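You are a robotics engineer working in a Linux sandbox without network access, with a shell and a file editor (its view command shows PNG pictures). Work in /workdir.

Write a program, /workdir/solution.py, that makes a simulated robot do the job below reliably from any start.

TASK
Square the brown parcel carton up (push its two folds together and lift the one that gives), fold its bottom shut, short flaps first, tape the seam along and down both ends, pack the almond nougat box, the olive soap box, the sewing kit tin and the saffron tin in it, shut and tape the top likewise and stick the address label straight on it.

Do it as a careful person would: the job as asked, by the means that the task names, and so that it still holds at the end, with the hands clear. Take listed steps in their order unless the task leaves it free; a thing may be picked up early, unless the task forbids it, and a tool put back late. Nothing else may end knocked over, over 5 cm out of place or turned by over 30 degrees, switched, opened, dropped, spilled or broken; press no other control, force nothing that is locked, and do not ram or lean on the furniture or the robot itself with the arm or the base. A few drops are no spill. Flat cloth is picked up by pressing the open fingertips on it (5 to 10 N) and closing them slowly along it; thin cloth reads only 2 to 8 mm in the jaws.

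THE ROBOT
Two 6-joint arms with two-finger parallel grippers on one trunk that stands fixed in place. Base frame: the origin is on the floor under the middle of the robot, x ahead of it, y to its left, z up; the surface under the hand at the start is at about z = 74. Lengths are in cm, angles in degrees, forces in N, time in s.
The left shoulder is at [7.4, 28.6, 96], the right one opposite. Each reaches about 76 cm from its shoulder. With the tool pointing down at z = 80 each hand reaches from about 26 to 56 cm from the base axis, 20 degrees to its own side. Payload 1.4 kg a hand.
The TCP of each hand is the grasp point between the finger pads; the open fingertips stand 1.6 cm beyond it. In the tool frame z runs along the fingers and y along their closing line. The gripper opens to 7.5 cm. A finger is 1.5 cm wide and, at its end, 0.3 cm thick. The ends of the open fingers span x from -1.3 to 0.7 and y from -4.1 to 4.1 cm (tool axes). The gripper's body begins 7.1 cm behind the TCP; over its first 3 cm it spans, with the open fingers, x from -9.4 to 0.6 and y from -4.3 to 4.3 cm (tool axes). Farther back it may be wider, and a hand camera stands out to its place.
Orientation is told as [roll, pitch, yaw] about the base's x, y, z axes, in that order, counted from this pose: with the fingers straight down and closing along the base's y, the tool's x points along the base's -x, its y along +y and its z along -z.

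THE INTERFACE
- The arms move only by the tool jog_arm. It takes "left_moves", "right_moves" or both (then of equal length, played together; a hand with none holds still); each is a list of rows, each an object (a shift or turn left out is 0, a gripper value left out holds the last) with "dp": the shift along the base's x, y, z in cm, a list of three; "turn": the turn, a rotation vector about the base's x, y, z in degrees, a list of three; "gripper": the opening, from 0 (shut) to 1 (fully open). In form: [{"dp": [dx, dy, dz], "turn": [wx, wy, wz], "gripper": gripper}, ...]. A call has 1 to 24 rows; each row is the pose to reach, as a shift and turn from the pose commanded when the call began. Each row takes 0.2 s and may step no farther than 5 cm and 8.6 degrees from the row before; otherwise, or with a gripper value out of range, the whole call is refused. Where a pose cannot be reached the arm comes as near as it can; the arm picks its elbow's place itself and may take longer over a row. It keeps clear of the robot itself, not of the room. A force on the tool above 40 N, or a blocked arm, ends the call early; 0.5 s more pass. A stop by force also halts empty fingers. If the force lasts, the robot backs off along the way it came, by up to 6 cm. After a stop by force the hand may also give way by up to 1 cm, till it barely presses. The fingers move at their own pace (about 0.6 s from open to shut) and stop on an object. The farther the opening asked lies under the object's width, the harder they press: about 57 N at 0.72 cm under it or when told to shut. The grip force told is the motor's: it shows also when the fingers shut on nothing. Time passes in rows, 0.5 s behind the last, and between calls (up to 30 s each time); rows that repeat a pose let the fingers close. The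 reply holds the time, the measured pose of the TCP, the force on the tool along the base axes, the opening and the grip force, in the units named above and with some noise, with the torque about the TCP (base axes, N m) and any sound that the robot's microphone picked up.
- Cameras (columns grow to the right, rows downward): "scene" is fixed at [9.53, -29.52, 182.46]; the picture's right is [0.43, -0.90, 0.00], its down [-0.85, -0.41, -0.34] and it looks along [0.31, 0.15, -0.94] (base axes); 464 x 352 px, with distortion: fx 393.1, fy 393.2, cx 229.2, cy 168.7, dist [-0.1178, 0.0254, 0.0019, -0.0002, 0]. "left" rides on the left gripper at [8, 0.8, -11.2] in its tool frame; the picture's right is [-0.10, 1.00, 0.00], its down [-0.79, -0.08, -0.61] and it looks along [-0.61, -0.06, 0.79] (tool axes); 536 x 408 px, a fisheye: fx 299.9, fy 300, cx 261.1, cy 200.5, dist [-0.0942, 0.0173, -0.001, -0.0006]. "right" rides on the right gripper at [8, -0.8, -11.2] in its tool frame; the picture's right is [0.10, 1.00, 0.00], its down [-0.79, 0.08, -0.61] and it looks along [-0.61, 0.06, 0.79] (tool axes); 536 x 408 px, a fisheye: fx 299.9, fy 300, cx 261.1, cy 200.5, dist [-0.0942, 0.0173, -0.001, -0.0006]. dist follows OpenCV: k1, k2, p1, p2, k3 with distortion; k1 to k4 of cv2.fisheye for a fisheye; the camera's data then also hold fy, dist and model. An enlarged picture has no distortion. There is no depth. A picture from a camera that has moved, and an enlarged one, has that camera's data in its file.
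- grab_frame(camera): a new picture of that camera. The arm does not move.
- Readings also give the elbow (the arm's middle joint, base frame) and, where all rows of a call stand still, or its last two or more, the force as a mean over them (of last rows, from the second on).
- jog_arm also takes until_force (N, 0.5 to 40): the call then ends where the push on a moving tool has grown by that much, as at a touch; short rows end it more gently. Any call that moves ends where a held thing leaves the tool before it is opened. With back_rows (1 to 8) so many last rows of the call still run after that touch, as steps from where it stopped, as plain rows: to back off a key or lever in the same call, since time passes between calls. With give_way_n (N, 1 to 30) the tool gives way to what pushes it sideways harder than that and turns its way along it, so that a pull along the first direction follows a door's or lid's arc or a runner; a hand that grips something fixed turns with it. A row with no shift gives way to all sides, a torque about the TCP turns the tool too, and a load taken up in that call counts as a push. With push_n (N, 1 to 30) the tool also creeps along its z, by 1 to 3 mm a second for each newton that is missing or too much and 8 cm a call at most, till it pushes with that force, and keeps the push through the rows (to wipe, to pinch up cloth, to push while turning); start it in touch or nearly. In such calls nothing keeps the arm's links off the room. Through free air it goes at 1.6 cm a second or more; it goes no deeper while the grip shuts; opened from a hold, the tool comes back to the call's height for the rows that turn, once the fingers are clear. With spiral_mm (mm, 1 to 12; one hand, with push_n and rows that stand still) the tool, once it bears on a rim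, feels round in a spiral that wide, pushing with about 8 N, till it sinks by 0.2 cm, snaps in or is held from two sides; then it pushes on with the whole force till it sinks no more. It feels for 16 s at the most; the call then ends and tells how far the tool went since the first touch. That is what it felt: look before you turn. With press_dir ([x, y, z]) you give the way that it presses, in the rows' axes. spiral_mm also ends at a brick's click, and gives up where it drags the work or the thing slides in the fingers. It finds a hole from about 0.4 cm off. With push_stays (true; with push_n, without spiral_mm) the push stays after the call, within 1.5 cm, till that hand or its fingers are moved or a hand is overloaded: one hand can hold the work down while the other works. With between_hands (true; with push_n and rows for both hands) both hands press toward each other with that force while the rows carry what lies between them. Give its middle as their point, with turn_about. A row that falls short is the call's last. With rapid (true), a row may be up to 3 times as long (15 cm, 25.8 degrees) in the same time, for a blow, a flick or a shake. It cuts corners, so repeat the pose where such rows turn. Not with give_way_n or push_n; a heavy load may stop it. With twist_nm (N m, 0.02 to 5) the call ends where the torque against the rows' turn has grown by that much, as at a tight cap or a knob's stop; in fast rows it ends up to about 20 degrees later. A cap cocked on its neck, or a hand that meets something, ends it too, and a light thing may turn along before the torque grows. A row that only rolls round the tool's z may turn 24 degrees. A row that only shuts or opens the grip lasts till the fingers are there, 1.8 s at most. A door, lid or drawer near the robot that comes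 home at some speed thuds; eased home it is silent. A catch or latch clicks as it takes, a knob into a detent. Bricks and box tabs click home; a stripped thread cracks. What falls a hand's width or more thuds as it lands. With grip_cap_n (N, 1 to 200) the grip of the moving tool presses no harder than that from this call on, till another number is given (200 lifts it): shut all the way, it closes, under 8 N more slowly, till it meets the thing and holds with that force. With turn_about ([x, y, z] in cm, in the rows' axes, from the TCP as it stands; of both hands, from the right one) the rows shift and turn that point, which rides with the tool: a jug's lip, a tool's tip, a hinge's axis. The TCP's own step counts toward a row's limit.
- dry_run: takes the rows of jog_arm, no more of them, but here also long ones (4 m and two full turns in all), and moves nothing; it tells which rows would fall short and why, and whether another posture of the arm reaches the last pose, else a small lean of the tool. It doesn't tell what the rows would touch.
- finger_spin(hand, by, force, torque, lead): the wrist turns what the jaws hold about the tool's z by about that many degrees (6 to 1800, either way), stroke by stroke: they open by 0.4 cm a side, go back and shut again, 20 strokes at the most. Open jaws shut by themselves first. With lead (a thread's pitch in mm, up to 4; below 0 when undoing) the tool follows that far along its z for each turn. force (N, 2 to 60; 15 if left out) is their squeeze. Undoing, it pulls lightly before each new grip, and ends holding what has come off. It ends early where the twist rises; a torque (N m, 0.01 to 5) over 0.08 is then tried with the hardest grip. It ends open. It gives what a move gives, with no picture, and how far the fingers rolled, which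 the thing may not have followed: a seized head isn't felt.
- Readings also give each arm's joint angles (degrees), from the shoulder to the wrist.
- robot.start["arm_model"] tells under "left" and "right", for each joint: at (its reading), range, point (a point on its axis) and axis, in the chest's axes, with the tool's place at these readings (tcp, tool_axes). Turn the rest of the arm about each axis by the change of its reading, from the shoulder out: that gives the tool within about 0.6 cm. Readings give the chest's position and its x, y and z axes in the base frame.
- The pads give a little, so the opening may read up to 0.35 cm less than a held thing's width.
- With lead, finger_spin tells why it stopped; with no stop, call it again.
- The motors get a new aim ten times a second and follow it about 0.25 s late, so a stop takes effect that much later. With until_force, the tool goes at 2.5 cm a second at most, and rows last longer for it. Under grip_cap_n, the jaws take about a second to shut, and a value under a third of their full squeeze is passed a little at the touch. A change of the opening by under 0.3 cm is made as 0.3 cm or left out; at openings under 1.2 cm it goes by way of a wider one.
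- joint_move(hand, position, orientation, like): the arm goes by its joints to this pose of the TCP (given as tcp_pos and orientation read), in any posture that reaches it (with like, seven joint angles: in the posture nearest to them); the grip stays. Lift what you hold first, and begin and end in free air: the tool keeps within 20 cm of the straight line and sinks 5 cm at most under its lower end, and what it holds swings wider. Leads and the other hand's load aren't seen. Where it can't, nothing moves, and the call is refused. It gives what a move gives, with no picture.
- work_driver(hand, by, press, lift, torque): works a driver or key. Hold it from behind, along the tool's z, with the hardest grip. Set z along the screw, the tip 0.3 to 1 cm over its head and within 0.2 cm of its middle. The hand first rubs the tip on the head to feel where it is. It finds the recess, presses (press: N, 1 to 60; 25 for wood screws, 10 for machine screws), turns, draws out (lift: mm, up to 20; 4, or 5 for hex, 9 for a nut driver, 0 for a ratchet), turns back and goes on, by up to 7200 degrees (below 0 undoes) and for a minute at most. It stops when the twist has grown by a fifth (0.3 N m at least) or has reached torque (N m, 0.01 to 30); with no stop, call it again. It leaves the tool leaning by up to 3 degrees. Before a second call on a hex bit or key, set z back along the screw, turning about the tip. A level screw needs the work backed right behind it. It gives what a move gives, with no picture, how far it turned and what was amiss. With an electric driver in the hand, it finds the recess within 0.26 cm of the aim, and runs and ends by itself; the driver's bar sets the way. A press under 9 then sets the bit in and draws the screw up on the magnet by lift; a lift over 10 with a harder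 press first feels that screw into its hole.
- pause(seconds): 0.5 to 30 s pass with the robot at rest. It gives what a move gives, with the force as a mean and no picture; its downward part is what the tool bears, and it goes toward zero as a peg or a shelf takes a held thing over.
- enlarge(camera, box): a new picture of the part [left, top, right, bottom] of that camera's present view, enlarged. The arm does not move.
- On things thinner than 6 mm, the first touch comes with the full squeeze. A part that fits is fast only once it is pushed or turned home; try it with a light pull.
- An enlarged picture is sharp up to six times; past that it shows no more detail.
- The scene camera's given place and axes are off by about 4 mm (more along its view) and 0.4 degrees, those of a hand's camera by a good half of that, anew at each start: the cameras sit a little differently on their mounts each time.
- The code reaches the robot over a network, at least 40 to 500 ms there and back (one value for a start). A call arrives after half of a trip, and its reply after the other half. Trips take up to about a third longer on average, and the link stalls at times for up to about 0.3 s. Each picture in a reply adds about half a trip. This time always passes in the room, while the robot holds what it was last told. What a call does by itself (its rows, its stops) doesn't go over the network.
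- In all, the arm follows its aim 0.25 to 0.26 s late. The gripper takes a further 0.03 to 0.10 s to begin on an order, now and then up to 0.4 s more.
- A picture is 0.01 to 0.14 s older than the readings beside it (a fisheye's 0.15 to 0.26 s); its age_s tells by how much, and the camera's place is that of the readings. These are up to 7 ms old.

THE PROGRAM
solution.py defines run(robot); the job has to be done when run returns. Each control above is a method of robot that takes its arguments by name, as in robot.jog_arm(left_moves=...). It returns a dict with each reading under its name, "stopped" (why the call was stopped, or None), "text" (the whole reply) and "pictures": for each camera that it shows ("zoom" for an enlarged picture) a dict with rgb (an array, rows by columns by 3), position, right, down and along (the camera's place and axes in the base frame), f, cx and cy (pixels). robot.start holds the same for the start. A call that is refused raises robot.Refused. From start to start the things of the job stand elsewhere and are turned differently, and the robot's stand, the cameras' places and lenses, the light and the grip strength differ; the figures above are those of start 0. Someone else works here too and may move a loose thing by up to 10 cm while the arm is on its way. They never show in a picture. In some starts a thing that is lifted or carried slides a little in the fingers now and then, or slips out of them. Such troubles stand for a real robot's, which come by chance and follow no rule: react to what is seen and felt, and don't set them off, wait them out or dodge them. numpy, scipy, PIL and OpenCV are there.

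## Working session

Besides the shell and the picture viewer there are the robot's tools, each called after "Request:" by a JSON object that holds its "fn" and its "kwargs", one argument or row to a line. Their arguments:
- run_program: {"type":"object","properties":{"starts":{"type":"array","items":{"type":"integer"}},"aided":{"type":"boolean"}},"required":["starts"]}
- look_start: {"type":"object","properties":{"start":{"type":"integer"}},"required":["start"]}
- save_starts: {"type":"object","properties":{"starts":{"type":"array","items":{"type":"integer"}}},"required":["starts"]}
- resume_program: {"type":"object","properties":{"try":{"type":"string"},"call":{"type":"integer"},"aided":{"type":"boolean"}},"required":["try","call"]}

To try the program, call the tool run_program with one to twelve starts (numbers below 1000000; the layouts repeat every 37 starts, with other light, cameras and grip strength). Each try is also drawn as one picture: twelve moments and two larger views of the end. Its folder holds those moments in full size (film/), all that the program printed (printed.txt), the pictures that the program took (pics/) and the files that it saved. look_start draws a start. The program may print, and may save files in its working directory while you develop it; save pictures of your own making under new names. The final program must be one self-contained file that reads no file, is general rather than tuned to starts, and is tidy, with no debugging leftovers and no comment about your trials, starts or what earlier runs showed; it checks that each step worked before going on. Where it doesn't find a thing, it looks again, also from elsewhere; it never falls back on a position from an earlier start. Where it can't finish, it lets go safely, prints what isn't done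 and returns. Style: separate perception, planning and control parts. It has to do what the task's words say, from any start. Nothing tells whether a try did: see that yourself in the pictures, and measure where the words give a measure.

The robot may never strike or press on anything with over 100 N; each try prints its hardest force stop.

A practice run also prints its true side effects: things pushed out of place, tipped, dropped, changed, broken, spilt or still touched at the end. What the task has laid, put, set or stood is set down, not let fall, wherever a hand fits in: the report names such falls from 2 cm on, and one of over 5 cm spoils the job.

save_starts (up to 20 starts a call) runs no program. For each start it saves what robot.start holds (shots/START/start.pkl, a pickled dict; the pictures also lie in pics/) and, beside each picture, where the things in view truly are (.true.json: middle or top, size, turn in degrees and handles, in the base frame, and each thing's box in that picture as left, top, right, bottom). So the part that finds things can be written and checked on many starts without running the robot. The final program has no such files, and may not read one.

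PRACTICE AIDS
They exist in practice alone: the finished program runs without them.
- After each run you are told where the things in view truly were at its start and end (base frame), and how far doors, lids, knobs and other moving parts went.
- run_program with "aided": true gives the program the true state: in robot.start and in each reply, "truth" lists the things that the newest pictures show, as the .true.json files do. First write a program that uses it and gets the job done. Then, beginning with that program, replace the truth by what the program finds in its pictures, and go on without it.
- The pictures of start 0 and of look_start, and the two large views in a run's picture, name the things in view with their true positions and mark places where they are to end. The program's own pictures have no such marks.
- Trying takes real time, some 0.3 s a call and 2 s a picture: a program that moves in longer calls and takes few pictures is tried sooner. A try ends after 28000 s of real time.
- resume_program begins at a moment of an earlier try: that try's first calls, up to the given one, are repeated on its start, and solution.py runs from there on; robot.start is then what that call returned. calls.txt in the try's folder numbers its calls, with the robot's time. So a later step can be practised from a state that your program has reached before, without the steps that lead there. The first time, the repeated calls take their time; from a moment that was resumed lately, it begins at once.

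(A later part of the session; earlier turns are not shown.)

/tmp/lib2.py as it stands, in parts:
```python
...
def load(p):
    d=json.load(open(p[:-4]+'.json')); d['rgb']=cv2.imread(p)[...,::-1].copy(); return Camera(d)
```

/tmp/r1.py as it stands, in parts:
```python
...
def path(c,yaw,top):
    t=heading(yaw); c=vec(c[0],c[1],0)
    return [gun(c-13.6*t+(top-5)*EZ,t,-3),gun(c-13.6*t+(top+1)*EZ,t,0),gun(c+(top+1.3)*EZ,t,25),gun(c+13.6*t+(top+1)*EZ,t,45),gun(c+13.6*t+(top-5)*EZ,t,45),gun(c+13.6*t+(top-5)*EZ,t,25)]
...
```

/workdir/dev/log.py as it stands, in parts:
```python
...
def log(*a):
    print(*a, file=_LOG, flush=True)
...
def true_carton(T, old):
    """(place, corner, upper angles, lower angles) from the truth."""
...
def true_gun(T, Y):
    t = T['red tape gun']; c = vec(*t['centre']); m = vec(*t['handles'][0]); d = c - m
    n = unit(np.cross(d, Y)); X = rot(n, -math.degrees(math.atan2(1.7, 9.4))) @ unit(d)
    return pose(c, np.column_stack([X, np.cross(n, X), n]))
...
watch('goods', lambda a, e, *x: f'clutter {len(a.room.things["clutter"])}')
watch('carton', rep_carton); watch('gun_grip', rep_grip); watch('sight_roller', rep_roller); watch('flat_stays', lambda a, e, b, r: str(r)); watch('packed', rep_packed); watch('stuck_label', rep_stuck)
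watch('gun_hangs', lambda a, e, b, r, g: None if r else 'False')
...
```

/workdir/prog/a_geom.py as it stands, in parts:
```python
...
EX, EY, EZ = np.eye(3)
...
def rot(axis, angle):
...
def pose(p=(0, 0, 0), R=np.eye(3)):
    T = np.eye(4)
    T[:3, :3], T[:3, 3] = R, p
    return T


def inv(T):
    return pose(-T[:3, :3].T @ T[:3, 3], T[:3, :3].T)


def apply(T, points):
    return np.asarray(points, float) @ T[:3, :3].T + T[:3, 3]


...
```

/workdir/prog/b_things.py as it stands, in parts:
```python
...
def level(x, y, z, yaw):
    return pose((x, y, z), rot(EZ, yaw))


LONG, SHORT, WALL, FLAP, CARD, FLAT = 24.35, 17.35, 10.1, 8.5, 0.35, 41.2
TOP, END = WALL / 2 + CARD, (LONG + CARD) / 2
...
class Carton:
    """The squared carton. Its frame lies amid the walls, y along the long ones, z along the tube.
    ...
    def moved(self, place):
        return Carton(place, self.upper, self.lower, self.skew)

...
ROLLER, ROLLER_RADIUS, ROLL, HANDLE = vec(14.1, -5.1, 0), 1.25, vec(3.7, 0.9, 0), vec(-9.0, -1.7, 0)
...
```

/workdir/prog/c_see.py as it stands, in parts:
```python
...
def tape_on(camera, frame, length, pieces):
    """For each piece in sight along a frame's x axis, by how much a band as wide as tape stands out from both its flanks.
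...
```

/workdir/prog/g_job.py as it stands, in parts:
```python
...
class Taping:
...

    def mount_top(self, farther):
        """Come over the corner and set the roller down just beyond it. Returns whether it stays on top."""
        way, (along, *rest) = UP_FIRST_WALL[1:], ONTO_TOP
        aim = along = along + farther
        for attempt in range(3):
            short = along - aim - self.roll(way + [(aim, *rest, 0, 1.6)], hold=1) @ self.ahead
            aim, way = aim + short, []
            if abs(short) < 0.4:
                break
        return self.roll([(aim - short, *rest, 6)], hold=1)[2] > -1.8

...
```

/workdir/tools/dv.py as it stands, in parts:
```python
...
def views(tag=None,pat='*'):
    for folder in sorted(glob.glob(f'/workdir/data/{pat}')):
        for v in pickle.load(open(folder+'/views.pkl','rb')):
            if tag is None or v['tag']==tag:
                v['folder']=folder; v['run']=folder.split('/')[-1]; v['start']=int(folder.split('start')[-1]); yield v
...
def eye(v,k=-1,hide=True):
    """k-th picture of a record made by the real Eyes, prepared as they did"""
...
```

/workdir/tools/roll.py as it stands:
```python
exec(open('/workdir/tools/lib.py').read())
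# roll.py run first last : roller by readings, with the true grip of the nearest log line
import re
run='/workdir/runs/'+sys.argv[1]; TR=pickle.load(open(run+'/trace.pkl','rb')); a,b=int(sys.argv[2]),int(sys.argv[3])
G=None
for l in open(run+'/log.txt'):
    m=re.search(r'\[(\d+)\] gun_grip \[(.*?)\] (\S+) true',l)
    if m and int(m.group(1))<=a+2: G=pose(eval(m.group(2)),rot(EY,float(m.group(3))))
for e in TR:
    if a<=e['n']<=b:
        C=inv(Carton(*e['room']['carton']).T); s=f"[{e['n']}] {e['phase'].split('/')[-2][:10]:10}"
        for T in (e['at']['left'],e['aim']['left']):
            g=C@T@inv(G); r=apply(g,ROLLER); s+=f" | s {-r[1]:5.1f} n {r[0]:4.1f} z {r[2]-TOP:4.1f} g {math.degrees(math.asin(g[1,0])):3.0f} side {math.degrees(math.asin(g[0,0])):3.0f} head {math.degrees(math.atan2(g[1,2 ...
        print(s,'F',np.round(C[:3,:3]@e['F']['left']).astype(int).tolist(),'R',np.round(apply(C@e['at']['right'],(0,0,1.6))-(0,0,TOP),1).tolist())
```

```bash
cd /workdir; export OMP_NUM_THREADS=1; cat > /tmp/g5.py <<'E'
import glob,re,pickle
exec(open('/workdir/tools/lib.py').read())
out=[]
for run in sorted(glob.glob('/workdir/runs/14[89]_*')+glob.glob('/workdir/runs/153_*')):
    try: L=open(run+'/log.txt').read().split('\n')
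    except: continue
    TR=pickle.load(open(run+'/trace.pkl','rb'))
    Gs=[(int(m.group(1)),pose(eval(m.group(2)),rot(EY,float(m.group(3)))),pose(eval(m.group(4)),rot(EY,float(m.group(5))))) for m in (re.search(r'\[(\d+)\] gun_grip \[(.*?)\] (\S+) true \[(.*?)\] (\S+)',l) for l in L) if m]
    for i,e in enumerate(TR[:-1]):
        if 'mount_top' in e['phase'] and 'mount_top' not in TR[i+1]['phase']:
            _,G,Gt=[g for g in Gs if g[0]<=e['n']][-1]
            C=inv(Carton(*e['room']['carton']).T); f=lambda T,G=Gt:apply(C@T@inv(G),ROLLER)*(1,-1,1)-(0,0,TOP)
            h,p,a=f(TR[i-1]['at']['left']),f(e['at']['left']),f(e['aim']['left'])
            out.append((p[1],f"{run.split('/')[-1].replace('start',''):7} {'top' if e['n']>300 else 'bot'} hov {h[1]:.1f},{h[2]:.1f} press {p[1]:.1f},{p[2]:.1f} cmd {a[1]:.1f},{a[2]:.1f}"))
out.sort()
for k in range(0,len(out),2): print('  ||  '.join(o[1] for o in out[k:k+2]))
E
python3 /tmp/g5.py; sed -n '/^def exerting/,/^def /p;/^def pressing/,/^def /p' prog/a_geom.py
```

```text
153_13  top hov -11.6,3.0 press -14.0,-1.1 cmd -13.8,-0.6  ||  153_13  top hov -11.3,2.8 press -13.9,-0.7 cmd -13.9,-0.5
153_13  top hov -11.1,2.7 press -13.6,-0.6 cmd -13.5,-0.5  ||  149_14  bot hov -11.2,2.3 press -13.6,-2.3 cmd -13.8,-0.6
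153_25  top hov -11.4,2.5 press -13.5,-2.7 cmd -13.5,-0.4  ||  149_14  top hov -11.1,2.8 press -13.5,-0.4 cmd -13.7,-0.3
149_14  top hov -10.8,2.8 press -13.4,-1.3 cmd -13.5,-0.5  ||  153_30  top hov -10.8,2.7 press -13.2,-2.1 cmd -13.2,-0.7
153_30  top hov -11.1,2.7 press -13.2,-0.2 cmd -13.0,-0.5  ||  149_20  top hov -12.0,3.1 press -12.9,0.5 cmd -14.5,0.0
153_13  top hov -11.4,2.9 press -12.5,0.5 cmd -13.7,-0.5  ||  148_41  top hov -11.6,3.1 press -12.4,0.8 cmd -13.3,-0.4
149_20  bot hov -11.6,2.3 press -12.1,0.7 cmd -14.4,-0.6  ||  153_0   bot hov -11.0,2.6 press -12.0,0.8 cmd -13.7,-0.5
149_21  top hov -11.3,2.5 press -12.0,0.6 cmd -13.6,-0.5  ||  148_41  top hov -11.2,3.2 press -12.0,0.7 cmd -13.0,-0.5
153_71  bot hov -11.0,3.0 press -11.9,0.9 cmd -13.1,-0.5  ||  153_41  top hov -11.1,3.2 press -11.9,0.7 cmd -12.9,-0.5
148_34  top hov -11.0,2.9 press -11.9,0.6 cmd -13.2,-0.2  ||  153_7   top hov -11.2,2.4 press -11.9,0.6 cmd -13.0,-0.5
149_18  top hov -10.9,3.3 press -11.9,0.7 cmd -13.0,-0.2  ||  153_13  top hov -10.7,2.4 press -11.8,0.5 cmd -13.1,-0.9
148_41  top hov -10.9,3.1 press -11.8,0.8 cmd -12.7,-0.4  ||  148_13  bot hov -11.0,2.4 press -11.8,0.6 cmd -13.4,-0.6
153_0   top hov -10.8,2.8 press -11.8,0.7 cmd -13.4,-0.4  ||  153_41  top hov -11.1,3.3 press -11.8,0.7 cmd -12.9,-0.4
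148_32  bot hov -10.6,3.0 press -11.8,0.8 cmd -12.8,-0.1  ||  148_33  top hov -10.9,2.8 press -11.7,0.8 cmd -13.1,-0.3
149_2   bot hov -10.9,2.5 press -11.7,1.0 cmd -13.1,-0.6  ||  153_41  top hov -11.1,3.0 press -11.7,0.6 cmd -13.0,-0.5
148_6   top hov -11.1,1.9 press -11.7,0.4 cmd -13.3,-0.9  ||  149_19  top hov -11.0,2.7 press -11.7,0.8 cmd -13.1,-0.3
148_34  bot hov -10.8,2.5 press -11.7,0.8 cmd -13.4,-0.3  ||  148_27  top hov -10.8,2.6 press -11.7,0.8 cmd -13.2,-0.4
149_2   top hov -10.9,2.6 press -11.7,0.8 cmd -13.1,-0.5  ||  153_25  top hov -10.9,2.0 press -11.6,0.7 cmd -12.9,-0.7
148_23  top hov -10.8,2.2 press -11.6,0.4 cmd -12.8,-0.7  ||  153_13  bot hov -11.2,2.3 press -11.6,0.6 cmd -13.5,-0.7
153_24  bot hov -10.8,2.8 press -11.6,0.9 cmd -12.9,-0.2  ||  148_32  top hov -10.6,3.0 press -11.6,0.7 cmd -12.8,-0.2
149_68  top hov -10.8,2.4 press -11.6,0.6 cmd -12.9,-0.6  ||  148_34  top hov -10.9,2.9 press -11.5,0.6 cmd -13.1,-0.2
153_24  top hov -10.8,2.6 press -11.5,0.6 cmd -12.9,-0.4  ||  148_16  top hov -10.9,2.5 press -11.5,0.7 cmd -12.8,-0.5
149_18  top hov -10.6,3.0 press -11.5,0.7 cmd -12.6,-0.3  ||  148_41  top hov -10.8,3.3 press -11.5,0.9 cmd -12.6,-0.3
148_23  bot hov -10.7,2.4 press -11.4,0.7 cmd -12.9,-0.6  ||  148_16  bot hov -10.8,2.5 press -11.4,0.9 cmd -12.9,-0.6
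153_30  top hov -10.3,2.5 press -11.4,0.5 cmd -12.7,-0.8  ||  153_25  bot hov -11.2,2.6 press -11.4,0.9 cmd -13.4,-0.5
148_33  bot hov -10.8,2.6 press -11.3,0.8 cmd -12.9,-0.6  ||  148_34  top hov -10.6,2.7 press -11.3,0.5 cmd -12.7,-0.3
149_7   bot hov -10.8,2.6 press -11.3,0.9 cmd -12.7,-0.5  ||  149_21  bot hov -11.2,2.3 press -11.3,1.1 cmd -13.1,-0.5
148_68  bot hov -10.5,2.5 press -11.3,0.9 cmd -12.6,-0.6  ||  153_7   bot hov -10.7,2.6 press -11.3,0.8 cmd -12.9,-0.6
149_17  top hov -10.4,2.5 press -11.3,0.7 cmd -12.5,-0.7  ||  149_14  top hov -10.2,2.6 press -11.3,0.4 cmd -12.8,-0.7
148_26  top hov -10.6,2.7 press -11.2,0.7 cmd -12.7,-0.3  ||  149_18  bot hov -10.7,2.6 press -11.2,0.9 cmd -12.6,-0.4
149_5   top hov -10.3,2.4 press -11.2,0.7 cmd -13.2,-0.8  ||  149_19  bot hov -10.8,2.4 press -11.2,0.9 cmd -13.1,-0.5
153_41  bot hov -10.7,2.5 press -11.2,0.8 cmd -12.7,-0.5  ||  148_26  bot hov -10.4,2.7 press -11.2,0.9 cmd -12.7,-0.3
148_6   bot hov -10.8,2.1 press -11.2,0.7 cmd -12.8,-1.0  ||  153_28  bot hov -10.7,2.7 press -11.2,0.7 cmd -12.7,-0.5
153_10  bot hov -10.3,3.4 press -11.1,1.2 cmd -12.5,-0.1  ||  149_68  bot hov -10.6,3.1 press -11.1,1.6 cmd -12.5,0.1
153_30  bot hov -10.4,2.1 press -11.1,0.4 cmd -13.0,-1.1  ||  149_14  bot hov -10.4,2.1 press -11.0,0.6 cmd -13.1,-0.9
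149_5   bot hov -10.6,2.1 press -10.8,0.9 cmd -12.8,-0.8  ||  149_17  bot hov -10.5,2.4 press -10.8,0.8 cmd -12.4,-0.7
148_27  bot hov -10.6,2.5 press -10.8,0.9 cmd -12.7,-0.5  ||  148_41  bot hov -10.4,2.0 press -10.8,0.8 cmd -12.4,-0.8
149_3   bot hov -10.3,1.9 press -10.7,0.8 cmd -12.3,-0.6
def exerting(hand, T, loads):
    """The pose to command so that the soft arm stands at T while it exerts these (force, point) loads."""
    if not loads:
        return T
    q = joints_for(hand, T)[0]
    wrench = sum(np.concatenate([force, np.cross((point - T[:3, 3]) / 100, force)]) for force, point in loads)
    bent = q + np.degrees(jacobian(hand, q).T @ wrench / JOINT_STIFFNESS)
    return arm_frames(hand, bent)[-1] @ inv(arm_frames(hand, q)[-1]) @ T


def pressing(hand, T, force, point=None):
def pressing(hand, T, force, point=None):
    return exerting(hand, T, [(np.asarray(force, float), T[:3, 3] if point is None else np.asarray(point, float))])
```

```bash
cd /workdir; export OMP_NUM_THREADS=1; cat > /tmp/g6.py <<'E'
import re
exec(open('/workdir/tools/dv.py').read())
for run in sorted(glob.glob('/workdir/runs/14[789]_*')+glob.glob('/workdir/runs/153_*')):
    try: L=open(run+'/log.txt').read().split('\n')
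    except: continue
    name=run.split('/')[-1]
    TR=pickle.load(open(run+'/trace.pkl','rb'))
    Gs=[(int(m.group(1)),pose(eval(m.group(4)),rot(EY,float(m.group(5))))) for m in (re.search(r'\[(\d+)\] gun_grip \[(.*?)\] (\S+) true \[(.*?)\] (\S+)',l) for l in L) if m]
    SC=[(int(m.group(1)),m.group(2)) for m in (re.search(r'\[(\d+)\] seam_covered close=False (\w+)',l) for l in L) if m]
    for i,e in enumerate(TR[:-1]):
        if e['n']>300 and e['phase'].endswith('last_wall/roll') and TR[i-1]['phase'].endswith('lay/roll') and TR[i+1]['phase'].endswith('line_up/roll'):
            _,G=[g for g in Gs if g[0]<=e['n']][-1]; c=Carton(*e['room']['carton']); C=inv(c.T); f=lambda T:apply(C@T@inv(G),ROLLER)*(1,-1,1)-(0,0,TOP)
            n,ok=[s for s in SC if s[0]>e['n']][0]; miss=''
            if ok=='False' and os.path.exists('/workdir/data/'+name):
                v=[v for v in views('carton',name) if v['n']==n][0]; t=tape_on(eye(v,-1),Carton(*v['room']['carton']).T@level(0,0,TOP,90),LONG-2,18)
                miss=''.join('#' if x>max(0.05,0.6*np.median(t)) else '.' for x in t[::-1])
            es=[TR[i-3],TR[i-2],TR[i-1]]; air=np.mean([TR[i]['F']['left'][2],TR[i+1]['F']['left'][2]])
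            print(f"{name.replace('start',''):7}",np.round(c.place[:3]).astype(int).tolist(),' | '.join('s%.1f n%.1f z%.1f dz%.1f'%(*f(x['at']['left'])[[1,0,2]],f(x['aim']['left'])[2]-f(x['at']['left'])[2]) for x in es[1:]),'air dz%.1f'%(f(e['aim']['left'])[2]-f(e['at']['left'])[2]),'OK' if ok=='True' else 'BAD',miss)
E
python3 /tmp/g6.py
```

```text
147_4   [37, -2, -50] s8.2 n-0.8 z0.9 dz-0.7 | s12.2 n-0.0 z0.8 dz0.1 air dz1.6 BAD #################.
147_4   [37, -2, -51] s8.1 n-0.4 z0.4 dz-0.8 | s11.8 n0.4 z0.5 dz-0.2 air dz1.6 BAD #################.
147_4   [37, -2, -51] s8.5 n-0.1 z0.5 dz-0.7 | s12.1 n0.4 z0.5 dz0.0 air dz2.2 BAD #################.
147_4   [37, -2, -51] s8.1 n-0.4 z0.6 dz-0.8 | s11.8 n0.1 z0.7 dz-0.2 air dz1.7 BAD #################.
147_9   [42, -1, -52] s8.0 n-1.0 z0.9 dz-1.0 | s11.6 n-0.4 z0.8 dz0.1 air dz3.1 OK 
148_16  [41, 5, -47] s8.2 n-0.7 z0.5 dz-0.7 | s12.0 n-0.0 z0.4 dz0.3 air dz2.9 OK 
148_23  [41, 4, -49] s7.9 n-0.8 z0.6 dz-1.1 | s11.1 n-0.2 z0.7 dz-0.2 air dz3.1 OK 
148_26  [41, 2, -51] s8.3 n-0.5 z0.5 dz-1.0 | s11.6 n-0.2 z0.5 dz-0.0 air dz2.7 OK 
148_27  [41, 0, -50] s8.2 n-0.9 z0.7 dz-0.8 | s11.6 n-0.6 z0.7 dz0.1 air dz2.8 OK 
148_32  [41, 4, -50] s8.5 n-0.2 z0.4 dz-0.9 | s11.8 n0.2 z0.4 dz0.1 air dz2.9 OK 
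148_33  [40, 7, -45] s7.9 n-0.5 z0.6 dz-0.8 | s11.4 n-0.6 z0.5 dz0.3 air dz2.6 OK 
148_34  [39, 6, -43] s8.0 n-0.1 z0.5 dz-0.4 | s11.7 n0.4 z0.5 dz0.4 air dz2.3 BAD #################.
148_34  [40, 6, -43] s7.9 n-0.3 z0.5 dz-0.5 | s11.5 n0.1 z0.5 dz0.2 air dz2.2 BAD #################.
148_34  [40, 6, -43] s8.0 n0.3 z0.4 dz-0.8 | s11.4 n0.4 z0.4 dz-0.0 air dz2.3 OK 
148_41  [36, -2, -52] s6.7 n-1.5 z0.7 dz-0.2 | s12.1 n0.6 z0.5 dz0.7 air dz1.6 BAD ###########.......
148_41  [36, -2, -52] s8.0 n-0.8 z0.7 dz-0.6 | s12.2 n0.0 z0.5 dz0.3 air dz1.7 BAD #################.
148_41  [37, -2, -52] s8.1 n-0.6 z0.7 dz-0.7 | s11.9 n-0.1 z0.8 dz-0.1 air dz1.8 BAD #################.
148_41  [37, -2, -52] s7.8 n-0.6 z0.8 dz-0.8 | s11.8 n-0.2 z0.9 dz-0.1 air dz2.1 BAD #################.
148_6   [42, 0, -55] s7.8 n-0.8 z0.8 dz-1.2 | s11.0 n-0.2 z0.9 dz-0.2 air dz3.3 OK 
149_14  [40, 7, -40] s7.7 n-0.5 z0.7 dz-0.4 | s11.6 n0.4 z0.8 dz0.1 air dz1.5 OK 
149_17  [45, -4, -59] s8.6 n-1.1 z0.3 dz-1.4 | s11.9 n-0.5 z0.3 dz-0.2 air dz3.8 OK 
149_18  [40, 7, -43] s7.8 n-0.0 z0.5 dz-0.5 | s12.0 n0.6 z0.5 dz0.3 air dz1.8 BAD #################.
149_18  [40, 7, -43] s8.0 n-0.5 z0.4 dz-0.7 | s11.7 n0.3 z0.4 dz-0.0 air dz1.6 OK 
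149_19  [40, 5, -45] s8.1 n-0.9 z0.7 dz-0.5 | s11.5 n-0.6 z0.7 dz0.3 air dz2.4 OK 
149_2   [41, 2, -46] s7.9 n-0.9 z0.6 dz-0.6 | s11.4 n-0.2 z0.6 dz0.2 air dz2.5 OK 
149_20  [39, 5, -44] s8.4 n-1.2 z0.9 dz0.3 | s12.1 n-2.2 z-0.5 dz2.4 air dz2.3 BAD #.
149_21  [41, 2, -51] s7.9 n-0.6 z0.8 dz-0.6 | s11.5 n-0.0 z0.8 dz0.3 air dz2.9 OK 
149_5   [41, 3, -46] s8.1 n-1.0 z0.7 dz-0.7 | s11.8 n-0.3 z0.7 dz-0.0 air dz2.3 OK 
149_68  [41, -5, -61] s8.1 n-0.7 z0.7 dz-1.5 | s11.4 n-0.4 z0.8 dz-0.4 air dz3.4 OK 
153_0   [41, 2, -50] s8.0 n-1.0 z0.3 dz-0.5 | s11.6 n-0.1 z0.3 dz0.4 air dz2.6 OK 
153_13  [38, 8, -43] s7.3 n-1.3 z0.8 dz-0.2 | s11.8 n0.5 z0.8 dz0.5 air dz1.4 BAD ################..
153_13  [38, 8, -43] s7.7 n-1.0 z0.8 dz-0.3 | s12.4 n0.2 z0.5 dz0.7 air dz1.3 BAD ################..
153_24  [40, 5, -47] s8.1 n-0.7 z0.6 dz-0.7 | s11.6 n-0.6 z0.7 dz-0.0 air dz2.4 OK 
153_25  [41, 4, -47] s7.4 n-1.2 z0.8 dz-0.6 | s11.2 n-0.4 z0.8 dz0.3 air dz2.5 OK 
153_30  [43, 3, -47] s7.9 n-1.0 z0.5 dz-0.7 | s11.5 n-0.0 z0.6 dz0.1 air dz2.0 OK 
153_41  [37, -2, -50] s7.7 n-0.5 z0.6 dz-0.5 | s12.1 n0.6 z0.5 dz0.3 air dz1.8 BAD ################..
153_41  [37, -3, -52] s7.5 n-0.8 z0.6 dz-0.6 | s11.9 n-0.0 z0.6 dz0.1 air dz1.7 BAD ################..
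153_41  [37, -3, -52] s8.0 n-1.1 z0.6 dz-0.6 | s11.9 n-0.1 z0.6 dz0.1 air dz1.7 OK 
153_7   [42, 2, -49] s7.9 n-1.0 z0.6 dz-0.8 | s11.3 n-0.9 z0.7 dz0.0 air dz2.6 OK 
```

```bash
cd /workdir; export OMP_NUM_THREADS=1; sed -n '/^def true_gun/,/^def /p' dev/log.py; cat > /tmp/g7.py <<'E'
import re
exec(open('/workdir/tools/dv.py').read())
for run in sorted(glob.glob('/workdir/runs/14[789]_*')+glob.glob('/workdir/runs/153_*')):
    try: L=open(run+'/log.txt').read().split('\n')
    except: continue
    name=run.split('/')[-1]
    if not os.path.exists('/workdir/data/'+name): continue
    TR=pickle.load(open(run+'/trace.pkl','rb'))
    V={v['n']:v for v in views('sight_roller',name)}
    H={int(m.group(1)):m.group(2) for m in (re.search(r'HEARD (\d+) \S+ (.*)',l) for l in L) if m}
    SC=[(int(m.group(1)),m.group(2)) for m in (re.search(r'\[(\d+)\] seam_covered close=False (\w+)',l) for l in L) if m]
    for i,e in enumerate(TR[:-1]):
        if e['n']>300 and e['phase'].endswith('last_wall/roll') and TR[i-1]['phase'].endswith('lay/roll') and TR[i+1]['phase'].endswith('line_up/roll'):
            n,ok=[s for s in SC if s[0]>e['n']][0]; c=Carton(*e['room']['carton']); s=''
            for k in (e['n']-6,e['n']-2):
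                v=V.get(k)
                if v is None or 'red tape gun' not in v['truth']: s+=' ?'; continue
                tc=true_carton(v['truth'],c); C=c if tc is None else c.moved(tc[0])
                G=inv(C.T)@true_gun(v['truth'],v['at']['left'][:3,1]); r=apply(G,ROLLER)
                s+=f' | s {-r[1]:.1f} n {r[0]:.1f} z {r[2]-TOP:.1f} g {math.degrees(math.asin(G[1,0])):.0f} side {math.degrees(math.asin(G[0,0])):.0f}'
            print(f"{name.replace('start',''):7}",int(c.place[0]),s,'OK' if ok=='True' else 'BAD',[H.get(k,'') for k in range(e['n']-1,e['n']+5)])
E
python3 /tmp/g7.py
```

```text
def true_gun(T, Y):
    t = T['red tape gun']; c = vec(*t['centre']); m = vec(*t['handles'][0]); d = c - m
    n = unit(np.cross(d, Y)); X = rot(n, -math.degrees(math.atan2(1.7, 9.4))) @ unit(d)
    return pose(c, np.column_stack([X, np.cross(n, X), n]))
def true_pose(T, name):
147_4   36  | s -4.1 n 0.3 z 0.9 g -20 side -0 | s 8.0 n -1.0 z 0.9 g 38 side -3 BAD ['', '', '', '', '', '']
147_4   37  | s -4.6 n 0.2 z 0.9 g -19 side -1 | s 7.7 n -0.9 z 0.9 g 39 side -3 BAD ['', '', '', '', '', '']
147_4   37  | s -4.1 n 0.2 z 1.0 g -21 side -1 | s 8.1 n -0.5 z 0.9 g 37 side -2 BAD ['', '', '', '', '', '']
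147_4   37  | s -4.5 n -0.1 z 0.8 g -19 side -2 | s 7.7 n -0.5 z 1.0 g 39 side -3 BAD ['', '', '', '', '', '']
147_9   41  | s -3.9 n 0.4 z 0.9 g -21 side -2 | s 8.2 n -0.9 z 0.9 g 37 side -3 OK ['', '', '', '', '', 'snap, rip, snap']
148_16  41  | s -4.3 n 0.1 z 0.8 g -20 side -1 | s 8.3 n -1.1 z 0.9 g 37 side -3 OK ['', '', '', '', 'rip, rip, snap, rip', 'snap']
148_23  40  | s -4.1 n 0.0 z 0.9 g -22 side -2 | s 7.7 n -0.8 z 0.9 g 37 side -0 OK ['', '', '', '', 'rip, rip, snap, rip', 'snap']
148_26  41  | s -4.1 n 0.0 z 0.9 g -21 side 0 | s 8.0 n -0.6 z 0.9 g 37 side -1 OK ['', '', '', '', 'rip, rip, snap, rip', 'snap']
148_27  40  | s -4.4 n 0.4 z 0.9 g -20 side -2 | s 8.0 n -1.0 z 1.0 g 38 side -4 OK ['', '', '', '', '', 'snap, rip, snap']
148_32  41  | s -3.8 n -0.0 z 1.1 g -22 side -1 | s 8.1 n -1.3 z 1.1 g 37 side -2 OK ['', '', '', '', 'rip, rip, snap, rip', 'snap']
148_33  39  | s -4.5 n 0.1 z 0.9 g -20 side -1 | s 7.6 n -1.2 z 0.9 g 37 side -3 OK ['', '', '', '', 'rip, rip, snap, rip', 'snap']
148_34  39  | s -4.1 n -0.2 z 0.9 g -22 side -1 | s 7.6 n -0.7 z 0.9 g 37 side -2 BAD ['', '', '', '', 'snap, rip, rip, snap, rip', 'snap']
148_34  39  | s -4.3 n -0.1 z 0.9 g -21 side -1 | s 7.3 n -0.7 z 0.9 g 38 side -3 BAD ['', '', '', '', 'snap, rip, rip, snap, rip', 'snap']
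148_34  39  | s -4.4 n 0.0 z 0.9 g -21 side -1 | s 7.1 n -0.3 z 0.9 g 38 side -2 OK ['', '', '', '', '', 'snap, rip, snap']
148_41  36  | s -4.7 n -0.1 z 1.1 g -20 side -2 | s 6.9 n -2.0 z 1.0 g 40 side -6 BAD ['snap', '', '', '', '', '']
148_41  36  | s -4.8 n 0.1 z 1.0 g -20 side -3 | s 7.9 n -0.9 z 1.0 g 38 side -3 BAD ['', '', '', '', '', '']
148_41  36  | s -4.2 n -0.1 z 1.1 g -21 side -3 | s 7.7 n -0.5 z 1.1 g 39 side -4 BAD ['', '', '', '', 'snap, rip, rip, rip', 'snap']
148_41  36  | s -4.5 n 0.2 z 1.1 g -20 side -3 | s 7.4 n -0.8 z 1.1 g 39 side -6 BAD ['', '', '', '', '', 'snap']
148_6   41  | s -4.3 n 0.3 z 1.0 g -21 side -2 | s 8.0 n -0.9 z 0.9 g 36 side -4 OK ['', '', '', '', 'rip, rip, snap, rip', 'snap']
149_14  39  | s -4.7 n 0.2 z 0.9 g -21 side -1 | s 7.4 n -0.7 z 0.8 g 38 side -3 OK ['', '', '', '', '', 'snap']
149_17  44  | s -4.2 n 0.3 z 0.9 g -21 side -1 | s 8.4 n -0.8 z 0.9 g 37 side -2 OK ['', '', '', '', '', 'snap, rip, snap']
149_18  40  | s -4.2 n -0.4 z 0.9 g -20 side -2 | s 7.8 n -1.0 z 0.9 g 38 side -3 BAD ['', '', '', '', 'snap, rip, rip', 'snap']
149_18  40  | s -4.7 n 0.0 z 0.8 g -20 side -2 | s 7.3 n -0.8 z 1.0 g 39 side -2 OK ['', '', '', '', '', 'snap']
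149_19  39  | s -4.4 n 0.3 z 0.8 g -20 side -1 | s 8.0 n -1.0 z 1.0 g 38 side -4 OK ['', '', '', '', '', 'snap, rip, snap']
149_2   40  | s -4.1 n -0.3 z 0.9 g -21 side -2 | s 7.7 n -1.4 z 0.9 g 38 side -4 OK ['', '', '', '', '', 'snap, rip, snap']
149_20  39  | s -3.7 n 2.2 z 0.9 g -21 side 2 | s 10.2 n 2.2 z 1.4 g 35 side 7 BAD ['', '', '', '', '', '']
149_21  41  | s -4.1 n -0.0 z 0.9 g -21 side -2 | s 8.2 n -1.1 z 0.9 g 37 side -3 OK ['', '', '', '', 'rip, rip, snap, rip', 'snap']
149_5   41  | s -4.3 n 0.2 z 0.9 g -21 side -2 | s 8.0 n -1.2 z 1.0 g 39 side -5 OK ['', '', '', '', '', 'snap, rip, snap']
149_68  40  | s -4.5 n 0.7 z 0.8 g -20 side -1 | s 8.0 n -0.9 z 0.8 g 37 side -2 OK ['', '', '', '', '', 'snap, rip, snap']
153_0   40  | s -4.3 n 0.2 z 1.0 g -21 side -2 | s 8.0 n -1.3 z 0.9 g 37 side -4 OK ['', '', '', '', '', 'snap, rip, snap']
153_13  38  | s -4.5 n -0.1 z 1.0 g -21 side -3 | s 7.5 n -2.0 z 1.0 g 38 side -5 BAD ['', '', '', '', 'snap, rip, rip', 'snap']
153_13  38  | s -4.4 n -0.7 z 1.0 g -20 side -4 | s 7.8 n -1.4 z 1.1 g 38 side -4 BAD ['', '', '', '', 'snap, rip, rip', 'snap']
153_24  39  | s -4.1 n 0.4 z 0.8 g -21 side 1 | s 7.7 n -0.7 z 0.8 g 38 side -1 OK ['', '', '', '', '', 'snap, rip, snap']
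153_25  41  | s -5.4 n 0.9 z 0.8 g -20 side -1 | s 7.2 n -1.5 z 0.9 g 38 side -3 OK ['', '', '', '', '', 'snap, rip, snap']
153_30  43  | s -5.0 n 0.5 z 0.8 g -20 side -0 | s 7.7 n -1.1 z 0.9 g 37 side -2 OK ['', '', '', '', '', 'snap']
153_41  36  | s -4.2 n -1.0 z 0.9 g -20 side -3 | s 7.6 n -0.8 z 0.9 g 39 side -4 BAD ['', '', '', '', '', 'snap']
153_41  37  | s -4.5 n 0.1 z 0.9 g -20 side -3 | s 7.5 n -0.9 z 1.0 g 40 side -5 BAD ['', '', '', '', 'snap, rip, rip', 'snap']
153_41  37  | s -4.5 n 0.2 z 0.9 g -20 side -3 | s 8.0 n -1.0 z 1.0 g 39 side -4 OK ['', '', '', '', '', '']
153_7   41  | s -4.6 n 0.4 z 1.0 g -21 side -1 | s 7.8 n -0.8 z 0.9 g 37 side -3 OK ['', '', '', '', '', 'snap, rip, snap']
```

```bash
cd /workdir; export OMP_NUM_THREADS=1; python3 tools/roll.py 153_start41 419 430;  python3 tools/roll.py 153_start41 486 495;  python3 tools/roll.py 153_start41 553 561; grep -n "^ *429 \|^ *559 " runs/153_start41/calls.txt | cut -c1-200; sed -n '/^class Workplace/,/^def plan_gun_shift/p' prog/d_strokes.py
```

```text
[419] tape_seam  | s  -4.3 n -0.8 z  0.9 g -20 side  -2 head  -0 | s  -4.7 n -0.7 z  0.0 g -19 side  -2 head  -1 F [1, 1, 0] R [6.8, -6.7, -0.4]
[421] lay        | s   1.7 n -1.1 z  0.9 g   7 side  -3 head   1 | s   2.1 n -2.0 z -0.6 g   6 side  -5 head   0 F [-1, 1, 0] R [6.8, -6.7, -0.4]
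[423] lay        | s   7.8 n -0.8 z  0.8 g  38 side  -2 head  -0 | s   9.2 n -0.2 z  0.2 g  35 side  -2 head   0 F [-1, 2, -2] R [6.8, -6.7, -0.4]
[425] lay        | s  12.3 n  0.3 z  0.6 g  44 side  -1 head  -1 | s  13.1 n  1.0 z  0.9 g  42 side  -1 head   0 F [-2, 3, -1] R [6.8, -6.7, -0.4]
[426] last_wall  | s  14.0 n  0.8 z  1.8 g  43 side   0 head  -1 | s  14.7 n  2.0 z  3.7 g  40 side   2 head   0 F [-1, 2, -5] R [6.8, -6.7, -0.4]
[427] line_up    | s  14.2 n  0.7 z -1.0 g  42 side   0 head  -1 | s  14.8 n  2.1 z  0.1 g  40 side   2 head   0 F [1, 1, -3] R [6.8, -6.7, -0.4]
[428] line_up    | s  14.2 n -0.2 z -1.5 g  43 side   0 head  -1 | s  14.8 n  1.2 z  0.1 g  40 side   2 head   0 F [2, -2, -5] R [6.8, -6.7, -0.4]
[429] lay        | s  14.3 n -0.2 z -1.5 g  42 side   0 head  -1 | s  14.5 n  1.0 z  0.8 g  42 side   3 head  -1 F [4, -3, -5] R [6.8, -6.7, -0.4]
[430] withdraw   | s  14.4 n  0.3 z  8.8 g  13 side  -0 head   1 | s  15.2 n  2.1 z 12.7 g  10 side   6 head   0 F [-3, 0, -6] R [6.8, -6.7, -0.4]
[486] lay        | s   1.8 n -1.5 z  0.9 g   6 side  -3 head   0 | s   2.2 n -2.3 z -0.6 g   6 side  -6 head   0 F [2, 1, 0] R [6.8, -6.8, -0.4]
[488] lay        | s   7.7 n -1.1 z  0.8 g  38 side  -3 head   1 | s   9.2 n -0.4 z  0.2 g  35 side  -3 head   1 F [-2, 3, -4] R [6.7, -6.8, -0.4]
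[490] lay        | s  12.1 n -0.3 z  0.8 g  44 side  -2 head   0 | s  13.1 n  0.7 z  0.9 g  42 side  -1 head   1 F [-1, 1, -3] R [6.7, -6.8, -0.4]
[491] last_wall  | s  14.1 n  0.7 z  2.2 g  42 side  -0 head  -1 | s  14.7 n  2.2 z  3.9 g  40 side   2 head   1 F [-1, 2, -6] R [6.7, -6.8, -0.4]
[492] line_up    | s  14.1 n  0.9 z -0.9 g  42 side   0 head  -0 | s  14.7 n  2.2 z  0.3 g  40 side   2 head   1 F [0, 0, -3] R [6.7, -6.8, -0.4]
[493] line_up    | s  14.0 n -0.5 z -1.5 g  42 side  -0 head  -0 | s  14.7 n  0.9 z  0.3 g  40 side   2 head   1 F [1, -1, -5] R [6.7, -6.8, -0.4]
[494] lay        | s  12.8 n -0.5 z -4.1 g  44 side  -0 head   0 | s   7.4 n -2.1 z -2.5 g  52 side  -6 head   7 F [0, -4, -1] R [6.7, -6.8, -0.4]
[495] last_wall  | s  15.7 n -0.2 z  9.4 g  16 side  -0 head  -0 | s  16.8 n  1.7 z 12.4 g  13 side   5 head   0 F [-4, 1, -8] R [6.7, -6.8, -0.4]
[553] lay        | s   8.2 n -1.1 z  0.9 g  37 side  -3 head   0 | s   9.2 n -0.5 z  0.3 g  35 side  -2 head   1 F [-5, 5, -2] R [6.8, -6.8, -0.4]
[555] lay        | s  12.1 n -0.1 z  0.8 g  44 side  -2 head   0 | s  13.1 n  0.8 z  1.0 g  42 side  -1 head   1 F [1, -1, -2] R [6.8, -6.8, -0.4]
[556] last_wall  | s  14.1 n  0.9 z  2.2 g  42 side  -0 head  -0 | s  14.7 n  2.0 z  3.9 g  40 side   2 head   0 F [-1, 1, -4] R [6.8, -6.8, -0.4]
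[557] line_up    | s  14.3 n  0.9 z -1.1 g  42 side  -0 head  -0 | s  14.7 n  2.1 z  0.4 g  40 side   2 head   0 F [1, 0, -3] R [6.8, -6.8, -0.4]
[558] line_up    | s  14.1 n -0.2 z -1.6 g  42 side  -0 head  -1 | s  14.7 n  0.8 z  0.4 g  40 side   2 head   0 F [2, -1, -4] R [6.8, -6.8, -0.4]
[559] lay        | s  14.1 n -0.2 z -1.6 g  42 side  -0 head  -1 | s  14.2 n  1.1 z  0.8 g  42 side   2 head  -1 F [2, 0, -4] R [6.8, -6.8, -0.4]
[560] withdraw   | s  14.5 n -0.6 z  9.3 g  12 side  -1 head   1 | s  14.8 n  1.8 z 13.0 g  11 side   5 head   0 F [-3, 0, -8] R [6.8, -6.8, -0.4]
[561] withdraw   | s  -7.6 n -0.9 z  8.3 g  -9 side  -1 head   1 | s  -9.5 n  1.7 z 11.6 g  -4 side   5 head  -0 F [-2, -2, -6] R [6.8, -6.8, -0.4]
429:429 1294.8 s jog_arm
559:559 1631.0 s jog_arm
class Workplace:
    """Rates places at which the carton, with its lower flaps as given, could be folded and taped."""

    def __init__(self, room, lower):
        carton = Carton((0, 0, 0, 90), 55, lower)
        self.edges, self.faces, self.lower = outline(carton), Obstacles(carton.blocks()), lower
        self.edges[:, 2] = np.maximum(self.edges[:, 2], TABLE + 3)
        self.standing = Obstacles(room.blocks(("table", "carton", "flat")))
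        self.fetching = Body("left", 5.5).at(at_gun(room.poses["gun"], SWING_HOLD, 5))[:-len(ELBOW_GUARD)]
        self.taping, self.arm = Obstacles(room.blocks(("carton", "flat", "gun"))), gun_arm(UPRIGHT_GRIP)

    def spares(self, place):
        """The room (cm) that is left in each of several respects."""
        ends = (BEFORE_FIRST, ON_FIRST, ABOVE_FIRST, OFF_TOP[-1], BEFORE_LAST, DOWN_LAST_WALL[-1], CUT[-1])
        motion = level(*place[:2], 0, place[2])
        yield min(self.standing.gap(placed(motion, self.edges)), self.faces.gap(placed(inv(motion), self.fetching))) - 0.5
        carton = Carton(place, 90, self.lower)
        for station in ends:
            yield margin(self.arm, [(seam_station(carton, *station)[0] @ UPRIGHT_GRIP, self.taping)]) - 0.5
            yield reach("left", rolling(carton, UPRIGHT_GRIP, *station)) / 3
        if self.lower:
            yield 1 + min(reach("right", T) for T in stowing(carton, *SLOTS[SEWING])) / 4
        sweep, holding = gun_sweep(carton, UPRIGHT_GRIP, LAST_LEG[2:-1]), (edge_hold(carton, *hold) for hold in FLAT_HOLDS)
        yield max(min(arms_gap(sweep, Body("right").at(T)) - 0.6, reach("right", T) / 4 - 0.5) for T in holding)


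def work_spot(room, lower):
    """Where the carton, with its lower flaps as given, has most room to be folded and taped."""
    spares = Workplace(room, lower).spares

    def cost(place):
        x, y, yaw, _ = place
        overhang = max(room.near_edge + 13 - x, 0)
        return overhang / 3 + abs(x - 42) / 8 + max(x - 44, 0) / 8 + abs(y - 2) / 20 + abs(yaw + 46) / 40

    score, best = -99.0, None
    for place in sorted(itertools.product(range(37, 50), range(-10, 13), range(-61, -30, 3), [90]), key=cost):
        rating = 1.5 - cost(place)
        if rating <= score:
            break
        for spare in spares(place):
            rating = min(rating, min(spare, 3 * spare) - cost(place))
            if rating <= score:
                break
        if rating > score:
            score, best = rating, vec(*place)
    return best


def plan_gun_shift(room):
```

```bash
cd /workdir; export OMP_NUM_THREADS=1; sed -n '/^== 8/,$p' runs/153_start28/log.txt | cut -c1-190 | head -40; python3 tools/tr.py 153_start28 278 335 r | cut -c1-120; sed -n '/^def good_grip/,/^def label_grip/p' prog/d_strokes.py; sed -n '/^def reaching/,/^def squeezing/p' prog/d_strokes.py; sed -n '/^def reach(/,/^def /p' prog/a_geom.py
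```

```text
== 8 pack the saffron tin [277] t830
  [280] close_look tin UNSEEN
  [282] find tin [72.9, -36.3] -2 err [0.2, -0.3, 0.0] -0
  [286] close_look tin [75.3, -37.5] -4 err [2.6, -1.5, 0.0] -3
  SHORT 288 travel/true_up right row 2 (row 2: the arm is stretched; short by 1.8 cm and 2.0 degrees)
  [289] close_look tin [72.8, -34.9] -0 err [0.1, 1.1, 0.0] 1
  [292] close_look tin UNSEEN
  [295] find tin [72.9, -36.3] -1 err [0.2, -0.3, 0.0] -0
  [299] close_look tin [75.2, -37.4] -4 err [2.5, -1.4, 0.0] -3
  SHORT 300 hover/travel right row 1 (row 1: the arm is stretched; short by 1.1 cm and 2.0 degrees)
  SHORT 302 travel/true_up right row 1 (row 1: the arm is stretched; short by 0.5 cm and 1.0 degrees)
  [303] close_look tin [74.9, -37.6] -1 err [2.2, -1.6, 0.0] -0
  STOP 304 pack/pick stopped in row 7 (right hand): the force on the tool changed by as much as was asked; the commanded pose now l
  [305] close_look tin [75.2, -37.7] -5 err [2.5, -1.7, 0.0] -4
  [309] close_look tin [75.4, -37.5] -4 err [2.7, -1.5, 0.0] -4
  [311] close_look tin UNSEEN
  STOP 312 pack/pick stopped in row 2 (right hand): the force on the tool passed its limit at 40 N (the readings are from after the
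  SHORT 316 travel/true_up right row 2 (row 2: the arm is stretched; short by 2.0 cm and 3.0 degrees)
  [317] close_look tin UNSEEN
  [321] find tin [74.4, -35.9] 10 err [0.1, -0.2, 0.0] 0
  [325] close_look tin UNSEEN
  [328] find tin [74.4, -35.9] 10 err [0.1, -0.2, 0.0] 0
  [332] close_look tin [82.0, -41.3] 98 err [7.7, -5.6, 0.0] 88
  SHORT 333 hover/travel right row 1 (row 1: the arm is stretched; short by 1.7 cm and 7.0 degrees)
  SHORT 334 hover/travel right row 11 (row 11: the arm is stretched; short by 0.6 cm and 4.0 degrees)
  SHORT 335 hover/travel right row 3 (row 3: the arm is stretched; short by 1.3 cm and 4.0 degrees)
FAILED 335 Failure('an arm cannot get to where it is needed') travel:1822 < hover:2460 < pick:2475 < pack:2789 < <lambda>:2877 < run:3087
  SHORT 338 let_go/back_off right row 3 (row 3: the arm is stretched; short by 1.7 cm and 2.0 degrees)
[279] t837 travel | r tip 64.7,-42.2,81.1 cmd 64.8,-42.5,81.3 z(0.2,-0.5,-0.8) F 4,-0,0 o7.38
[281] t843 travel | r tip 18.8,-51.2,104.3 cmd 18.6,-50.9,104.8 z(0.3,-0.4,-0.9) F 1,-1,1 o7.38
[284] t851 travel | r tip 70.5,-37.8,80.4 cmd 70.9,-37.5,81.2 z(0.4,-0.6,-0.7) F -2,-0,-1 o7.38
[285] t852 true_up | r tip 69.8,-37.4,79.1 cmd 70.9,-37.5,81.2 z(0.4,-0.6,-0.7) F -20,-1,-2 o7.38
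[287] t854 travel | r tip 68.2,-38.0,76.3 cmd 70.6,-38.6,80.9 z(0.3,-0.6,-0.7) F -11,0,-1 o7.38
[288] t856 true_up | r tip 72.6,-38.7,84.5 cmd 72.6,-38.7,84.5 z(0.5,-0.6,-0.6) F 0,-0,0 o7.38
[290] t858 travel | r tip 70.9,-36.5,80.8 cmd 71.1,-36.1,81.3 z(0.4,-0.6,-0.7) F -4,-1,-0 o7.38
[291] t859 true_up | r tip 69.8,-36.0,78.9 cmd 71.1,-36.1,81.3 z(0.4,-0.6,-0.7) F 1,1,-2 o7.38
[294] t866 travel | r tip 18.6,-50.5,105.0 cmd 18.6,-50.9,104.8 z(0.3,-0.4,-0.9) F 2,-1,2 o7.38
[297] t873 travel | r tip 71.4,-37.4,82.4 cmd 71.0,-37.4,81.2 z(0.4,-0.6,-0.7) F 2,0,-0 o7.38
[298] t874 true_up | r tip 69.7,-37.3,78.9 cmd 71.0,-37.4,81.2 z(0.4,-0.6,-0.7) F -15,-1,0 o7.38
[300] t876 travel | r tip 69.3,-37.4,78.1 cmd 69.3,-37.4,78.1 z(0.4,-0.6,-0.7) F -24,-1,0 o7.38
[301] t878 travel | r tip 70.7,-38.2,81.3 cmd 70.6,-38.5,80.9 z(0.4,-0.6,-0.7) F -7,0,0 o7.38
[302] t879 true_up | r tip 70.9,-38.3,81.7 cmd 70.9,-38.3,81.7 z(0.4,-0.6,-0.7) F -1,0,0 o7.38
[304] t883 pick | r tip 72.1,-38.9,76.5 cmd 72.1,-38.9,76.5 z(0.4,-0.6,-0.7) F -16,1,2 o7.38
[306] t885 pick | r tip 69.9,-38.7,79.3 cmd 71.1,-38.7,81.0 z(0.4,-0.6,-0.7) F -22,-0,-2 o7.38
[307] t887 travel | r tip 70.3,-38.9,81.1 cmd 70.3,-38.8,80.8 z(0.4,-0.6,-0.7) F -0,-0,-1 o7.38
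[308] t888 true_up | r tip 68.6,-38.9,78.0 cmd 70.3,-38.8,80.8 z(0.3,-0.6,-0.7) F -21,-0,-2 o7.38
[310] t892 pick | r tip 71.1,-38.6,74.6 cmd 70.9,-38.6,75.0 z(0.4,-0.6,-0.7) F 0,-0,-0 o7.38
[312] t898 pick | r tip 70.5,-39.5,74.3 cmd 70.5,-39.5,74.3 z(0.4,-0.7,-0.7) F -3,0,-2 o0.0
[313] t901 pick | r tip 71.7,-39.2,76.7 cmd 70.5,-39.5,74.3 z(0.4,-0.6,-0.6) F 2,1,-0 o7.38
[314] t903 pick | r tip 69.8,-38.4,80.3 cmd 70.4,-38.6,80.8 z(0.4,-0.6,-0.7) F -13,-0,-2 o7.38
[315] t905 travel | r tip 68.4,-38.3,77.4 cmd 70.4,-38.6,80.8 z(0.3,-0.6,-0.7) F -11,-0,-3 o7.38
[316] t906 true_up | r tip 72.6,-38.5,85.6 cmd 72.6,-38.5,85.6 z(0.5,-0.6,-0.6) F -0,-0,-0 o7.38
[319] t913 travel | r tip 18.3,-51.2,103.8 cmd 18.6,-50.9,104.8 z(0.3,-0.4,-0.9) F 2,-0,1 o7.38
[320] t914 true_up | r tip 18.5,-50.7,104.5 cmd 18.6,-50.9,104.8 z(0.3,-0.4,-0.9) F -0,1,-1 o7.38
[323] t922 travel | r tip 72.6,-36.8,81.7 cmd 73.2,-36.9,81.3 z(0.5,-0.5,-0.7) F -6,0,0 o7.38
[324] t923 true_up | r tip 72.3,-36.8,78.9 cmd 73.2,-36.9,81.3 z(0.5,-0.5,-0.7) F -5,0,-2 o7.38
[327] t930 travel | r tip 19.0,-50.9,104.3 cmd 18.6,-50.9,104.8 z(0.3,-0.4,-0.9) F 1,-1,2 o7.38
[330] t938 travel | r tip 73.2,-36.7,80.5 cmd 73.2,-36.9,81.3 z(0.5,-0.5,-0.7) F -1,-0,0 o7.38
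[331] t939 true_up | r tip 73.8,-36.8,83.2 cmd 73.2,-36.9,81.3 z(0.6,-0.5,-0.7) F -4,-0,1 o7.38
[333] t941 travel | r tip 72.6,-36.8,80.7 cmd 72.6,-36.8,80.7 z(0.5,-0.5,-0.7) F -10,0,-0 o6.39
[334] t944 travel | r tip 72.9,-39.1,77.5 cmd 72.9,-39.1,77.5 z(0.6,-0.1,-0.8) F -22,3,-2 o6.39
[335] t945 travel | r tip 73.5,-39.5,77.2 cmd 73.5,-39.5,77.2 z(0.6,-0.1,-0.8) F -11,2,-2 o6.39
def good_grip(good, size, along, lean, turn=0.0, tilt=0.0):
    """TCP pose at a good, off its middle by along; the hand may be turned against it and tilted sideways."""
    frame = good @ pose((0, 0, 2.0 - size[2] / 2), rot(EZ, 180 * (abs(turn) > 90))) @ pose((0, along, 0))
    return frame @ pose(R=rot(EZ, wrap(turn, 180)) @ rot(EY, tilt) @ down(90, lean))


def stowing(carton, across, along, height, lean):
    """TCP poses above, on the way to and at a slot. The hand enters amid the flaps, tilted away from the wall."""
    amid = 0.17 * lean - 0.9
    return [carton.T @ pose((x, y, z + 3.35 - WALL / 2), rot(EY, -14 * np.sign(across)) @ down(90, tipped))
            for x, y, z, tipped in ((0.4 * across, 2, 20.5, 28), (0.4 * across, amid, 12, lean),
                                    (0.7 * across, amid, 6 + height / 2, lean), (across, along, 3.5 + height * 0.7, lean),
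                                    (across, along, height, lean))]


def plan_fetching(room, name):
    """Poses above and at a good with a grip that suits its slot, and the opening. Tilted jaws hold badly, so they come last."""
    size, good, obstacles = GOODS[name], room.poses[name], Obstacles(room.blocks((name, "table")))
    options = [(rank / 8 + abs(more) / 40 + abs(tilt) / 8 + abs(wrap(turn, 180)) / 40, (along, SLOTS[name][3] + more, turn, tilt))
               for rank, along in enumerate(HOLDS[name]) for more in (0, 10, -10, -18, 20, 30)
               for turn in (0, 180, 25, -25, 155, -155) for tilt in (0, -12, 12)]

    def fetching(choice):
        return [shifted(good_grip(good, size, *choice), up * EZ) for up in (6.5, 0)]

    choice, spare = best_of(Body("right", 7.5), options, lambda choice: [(T, obstacles) for T in fetching(choice)], 1.0)
    least = min(size[0] + 1.8 + abs(wrap(choice[2], 180)) / 25, 7.5)
    return *fetching(choice), np.clip(7.5 + 2 * (spare - 0.8), least, 7.5)


# --------------------------------------------------------------------------------------
# Labelling
# --------------------------------------------------------------------------------------

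def label_grip(label, turn, flip, pitch, twist=0.0):
def reaching(hand, point, yaw=0.0, side=0.0, least=6.0):
    """Fingers as nearly down as the arm allows with its fingertips at this point."""
    leans = least + np.arange(0, 54, 2.0)
    spares = [min(reach(hand, tip_at(point, down(yaw, lean, side))), 9.0) for lean in leans]
    return down(yaw, leans[np.argmax(spares)], side)


def squeezing(left, right, force, yaw=0.0, leans=(0, 0), down_forces=(2, 0)):
def reach(hand, T):
    return joints_for(hand, T)[1]


JOINT_STIFFNESS = vec(80, 80, 80, 10, 10, 10)


def jacobian(hand, q):
```

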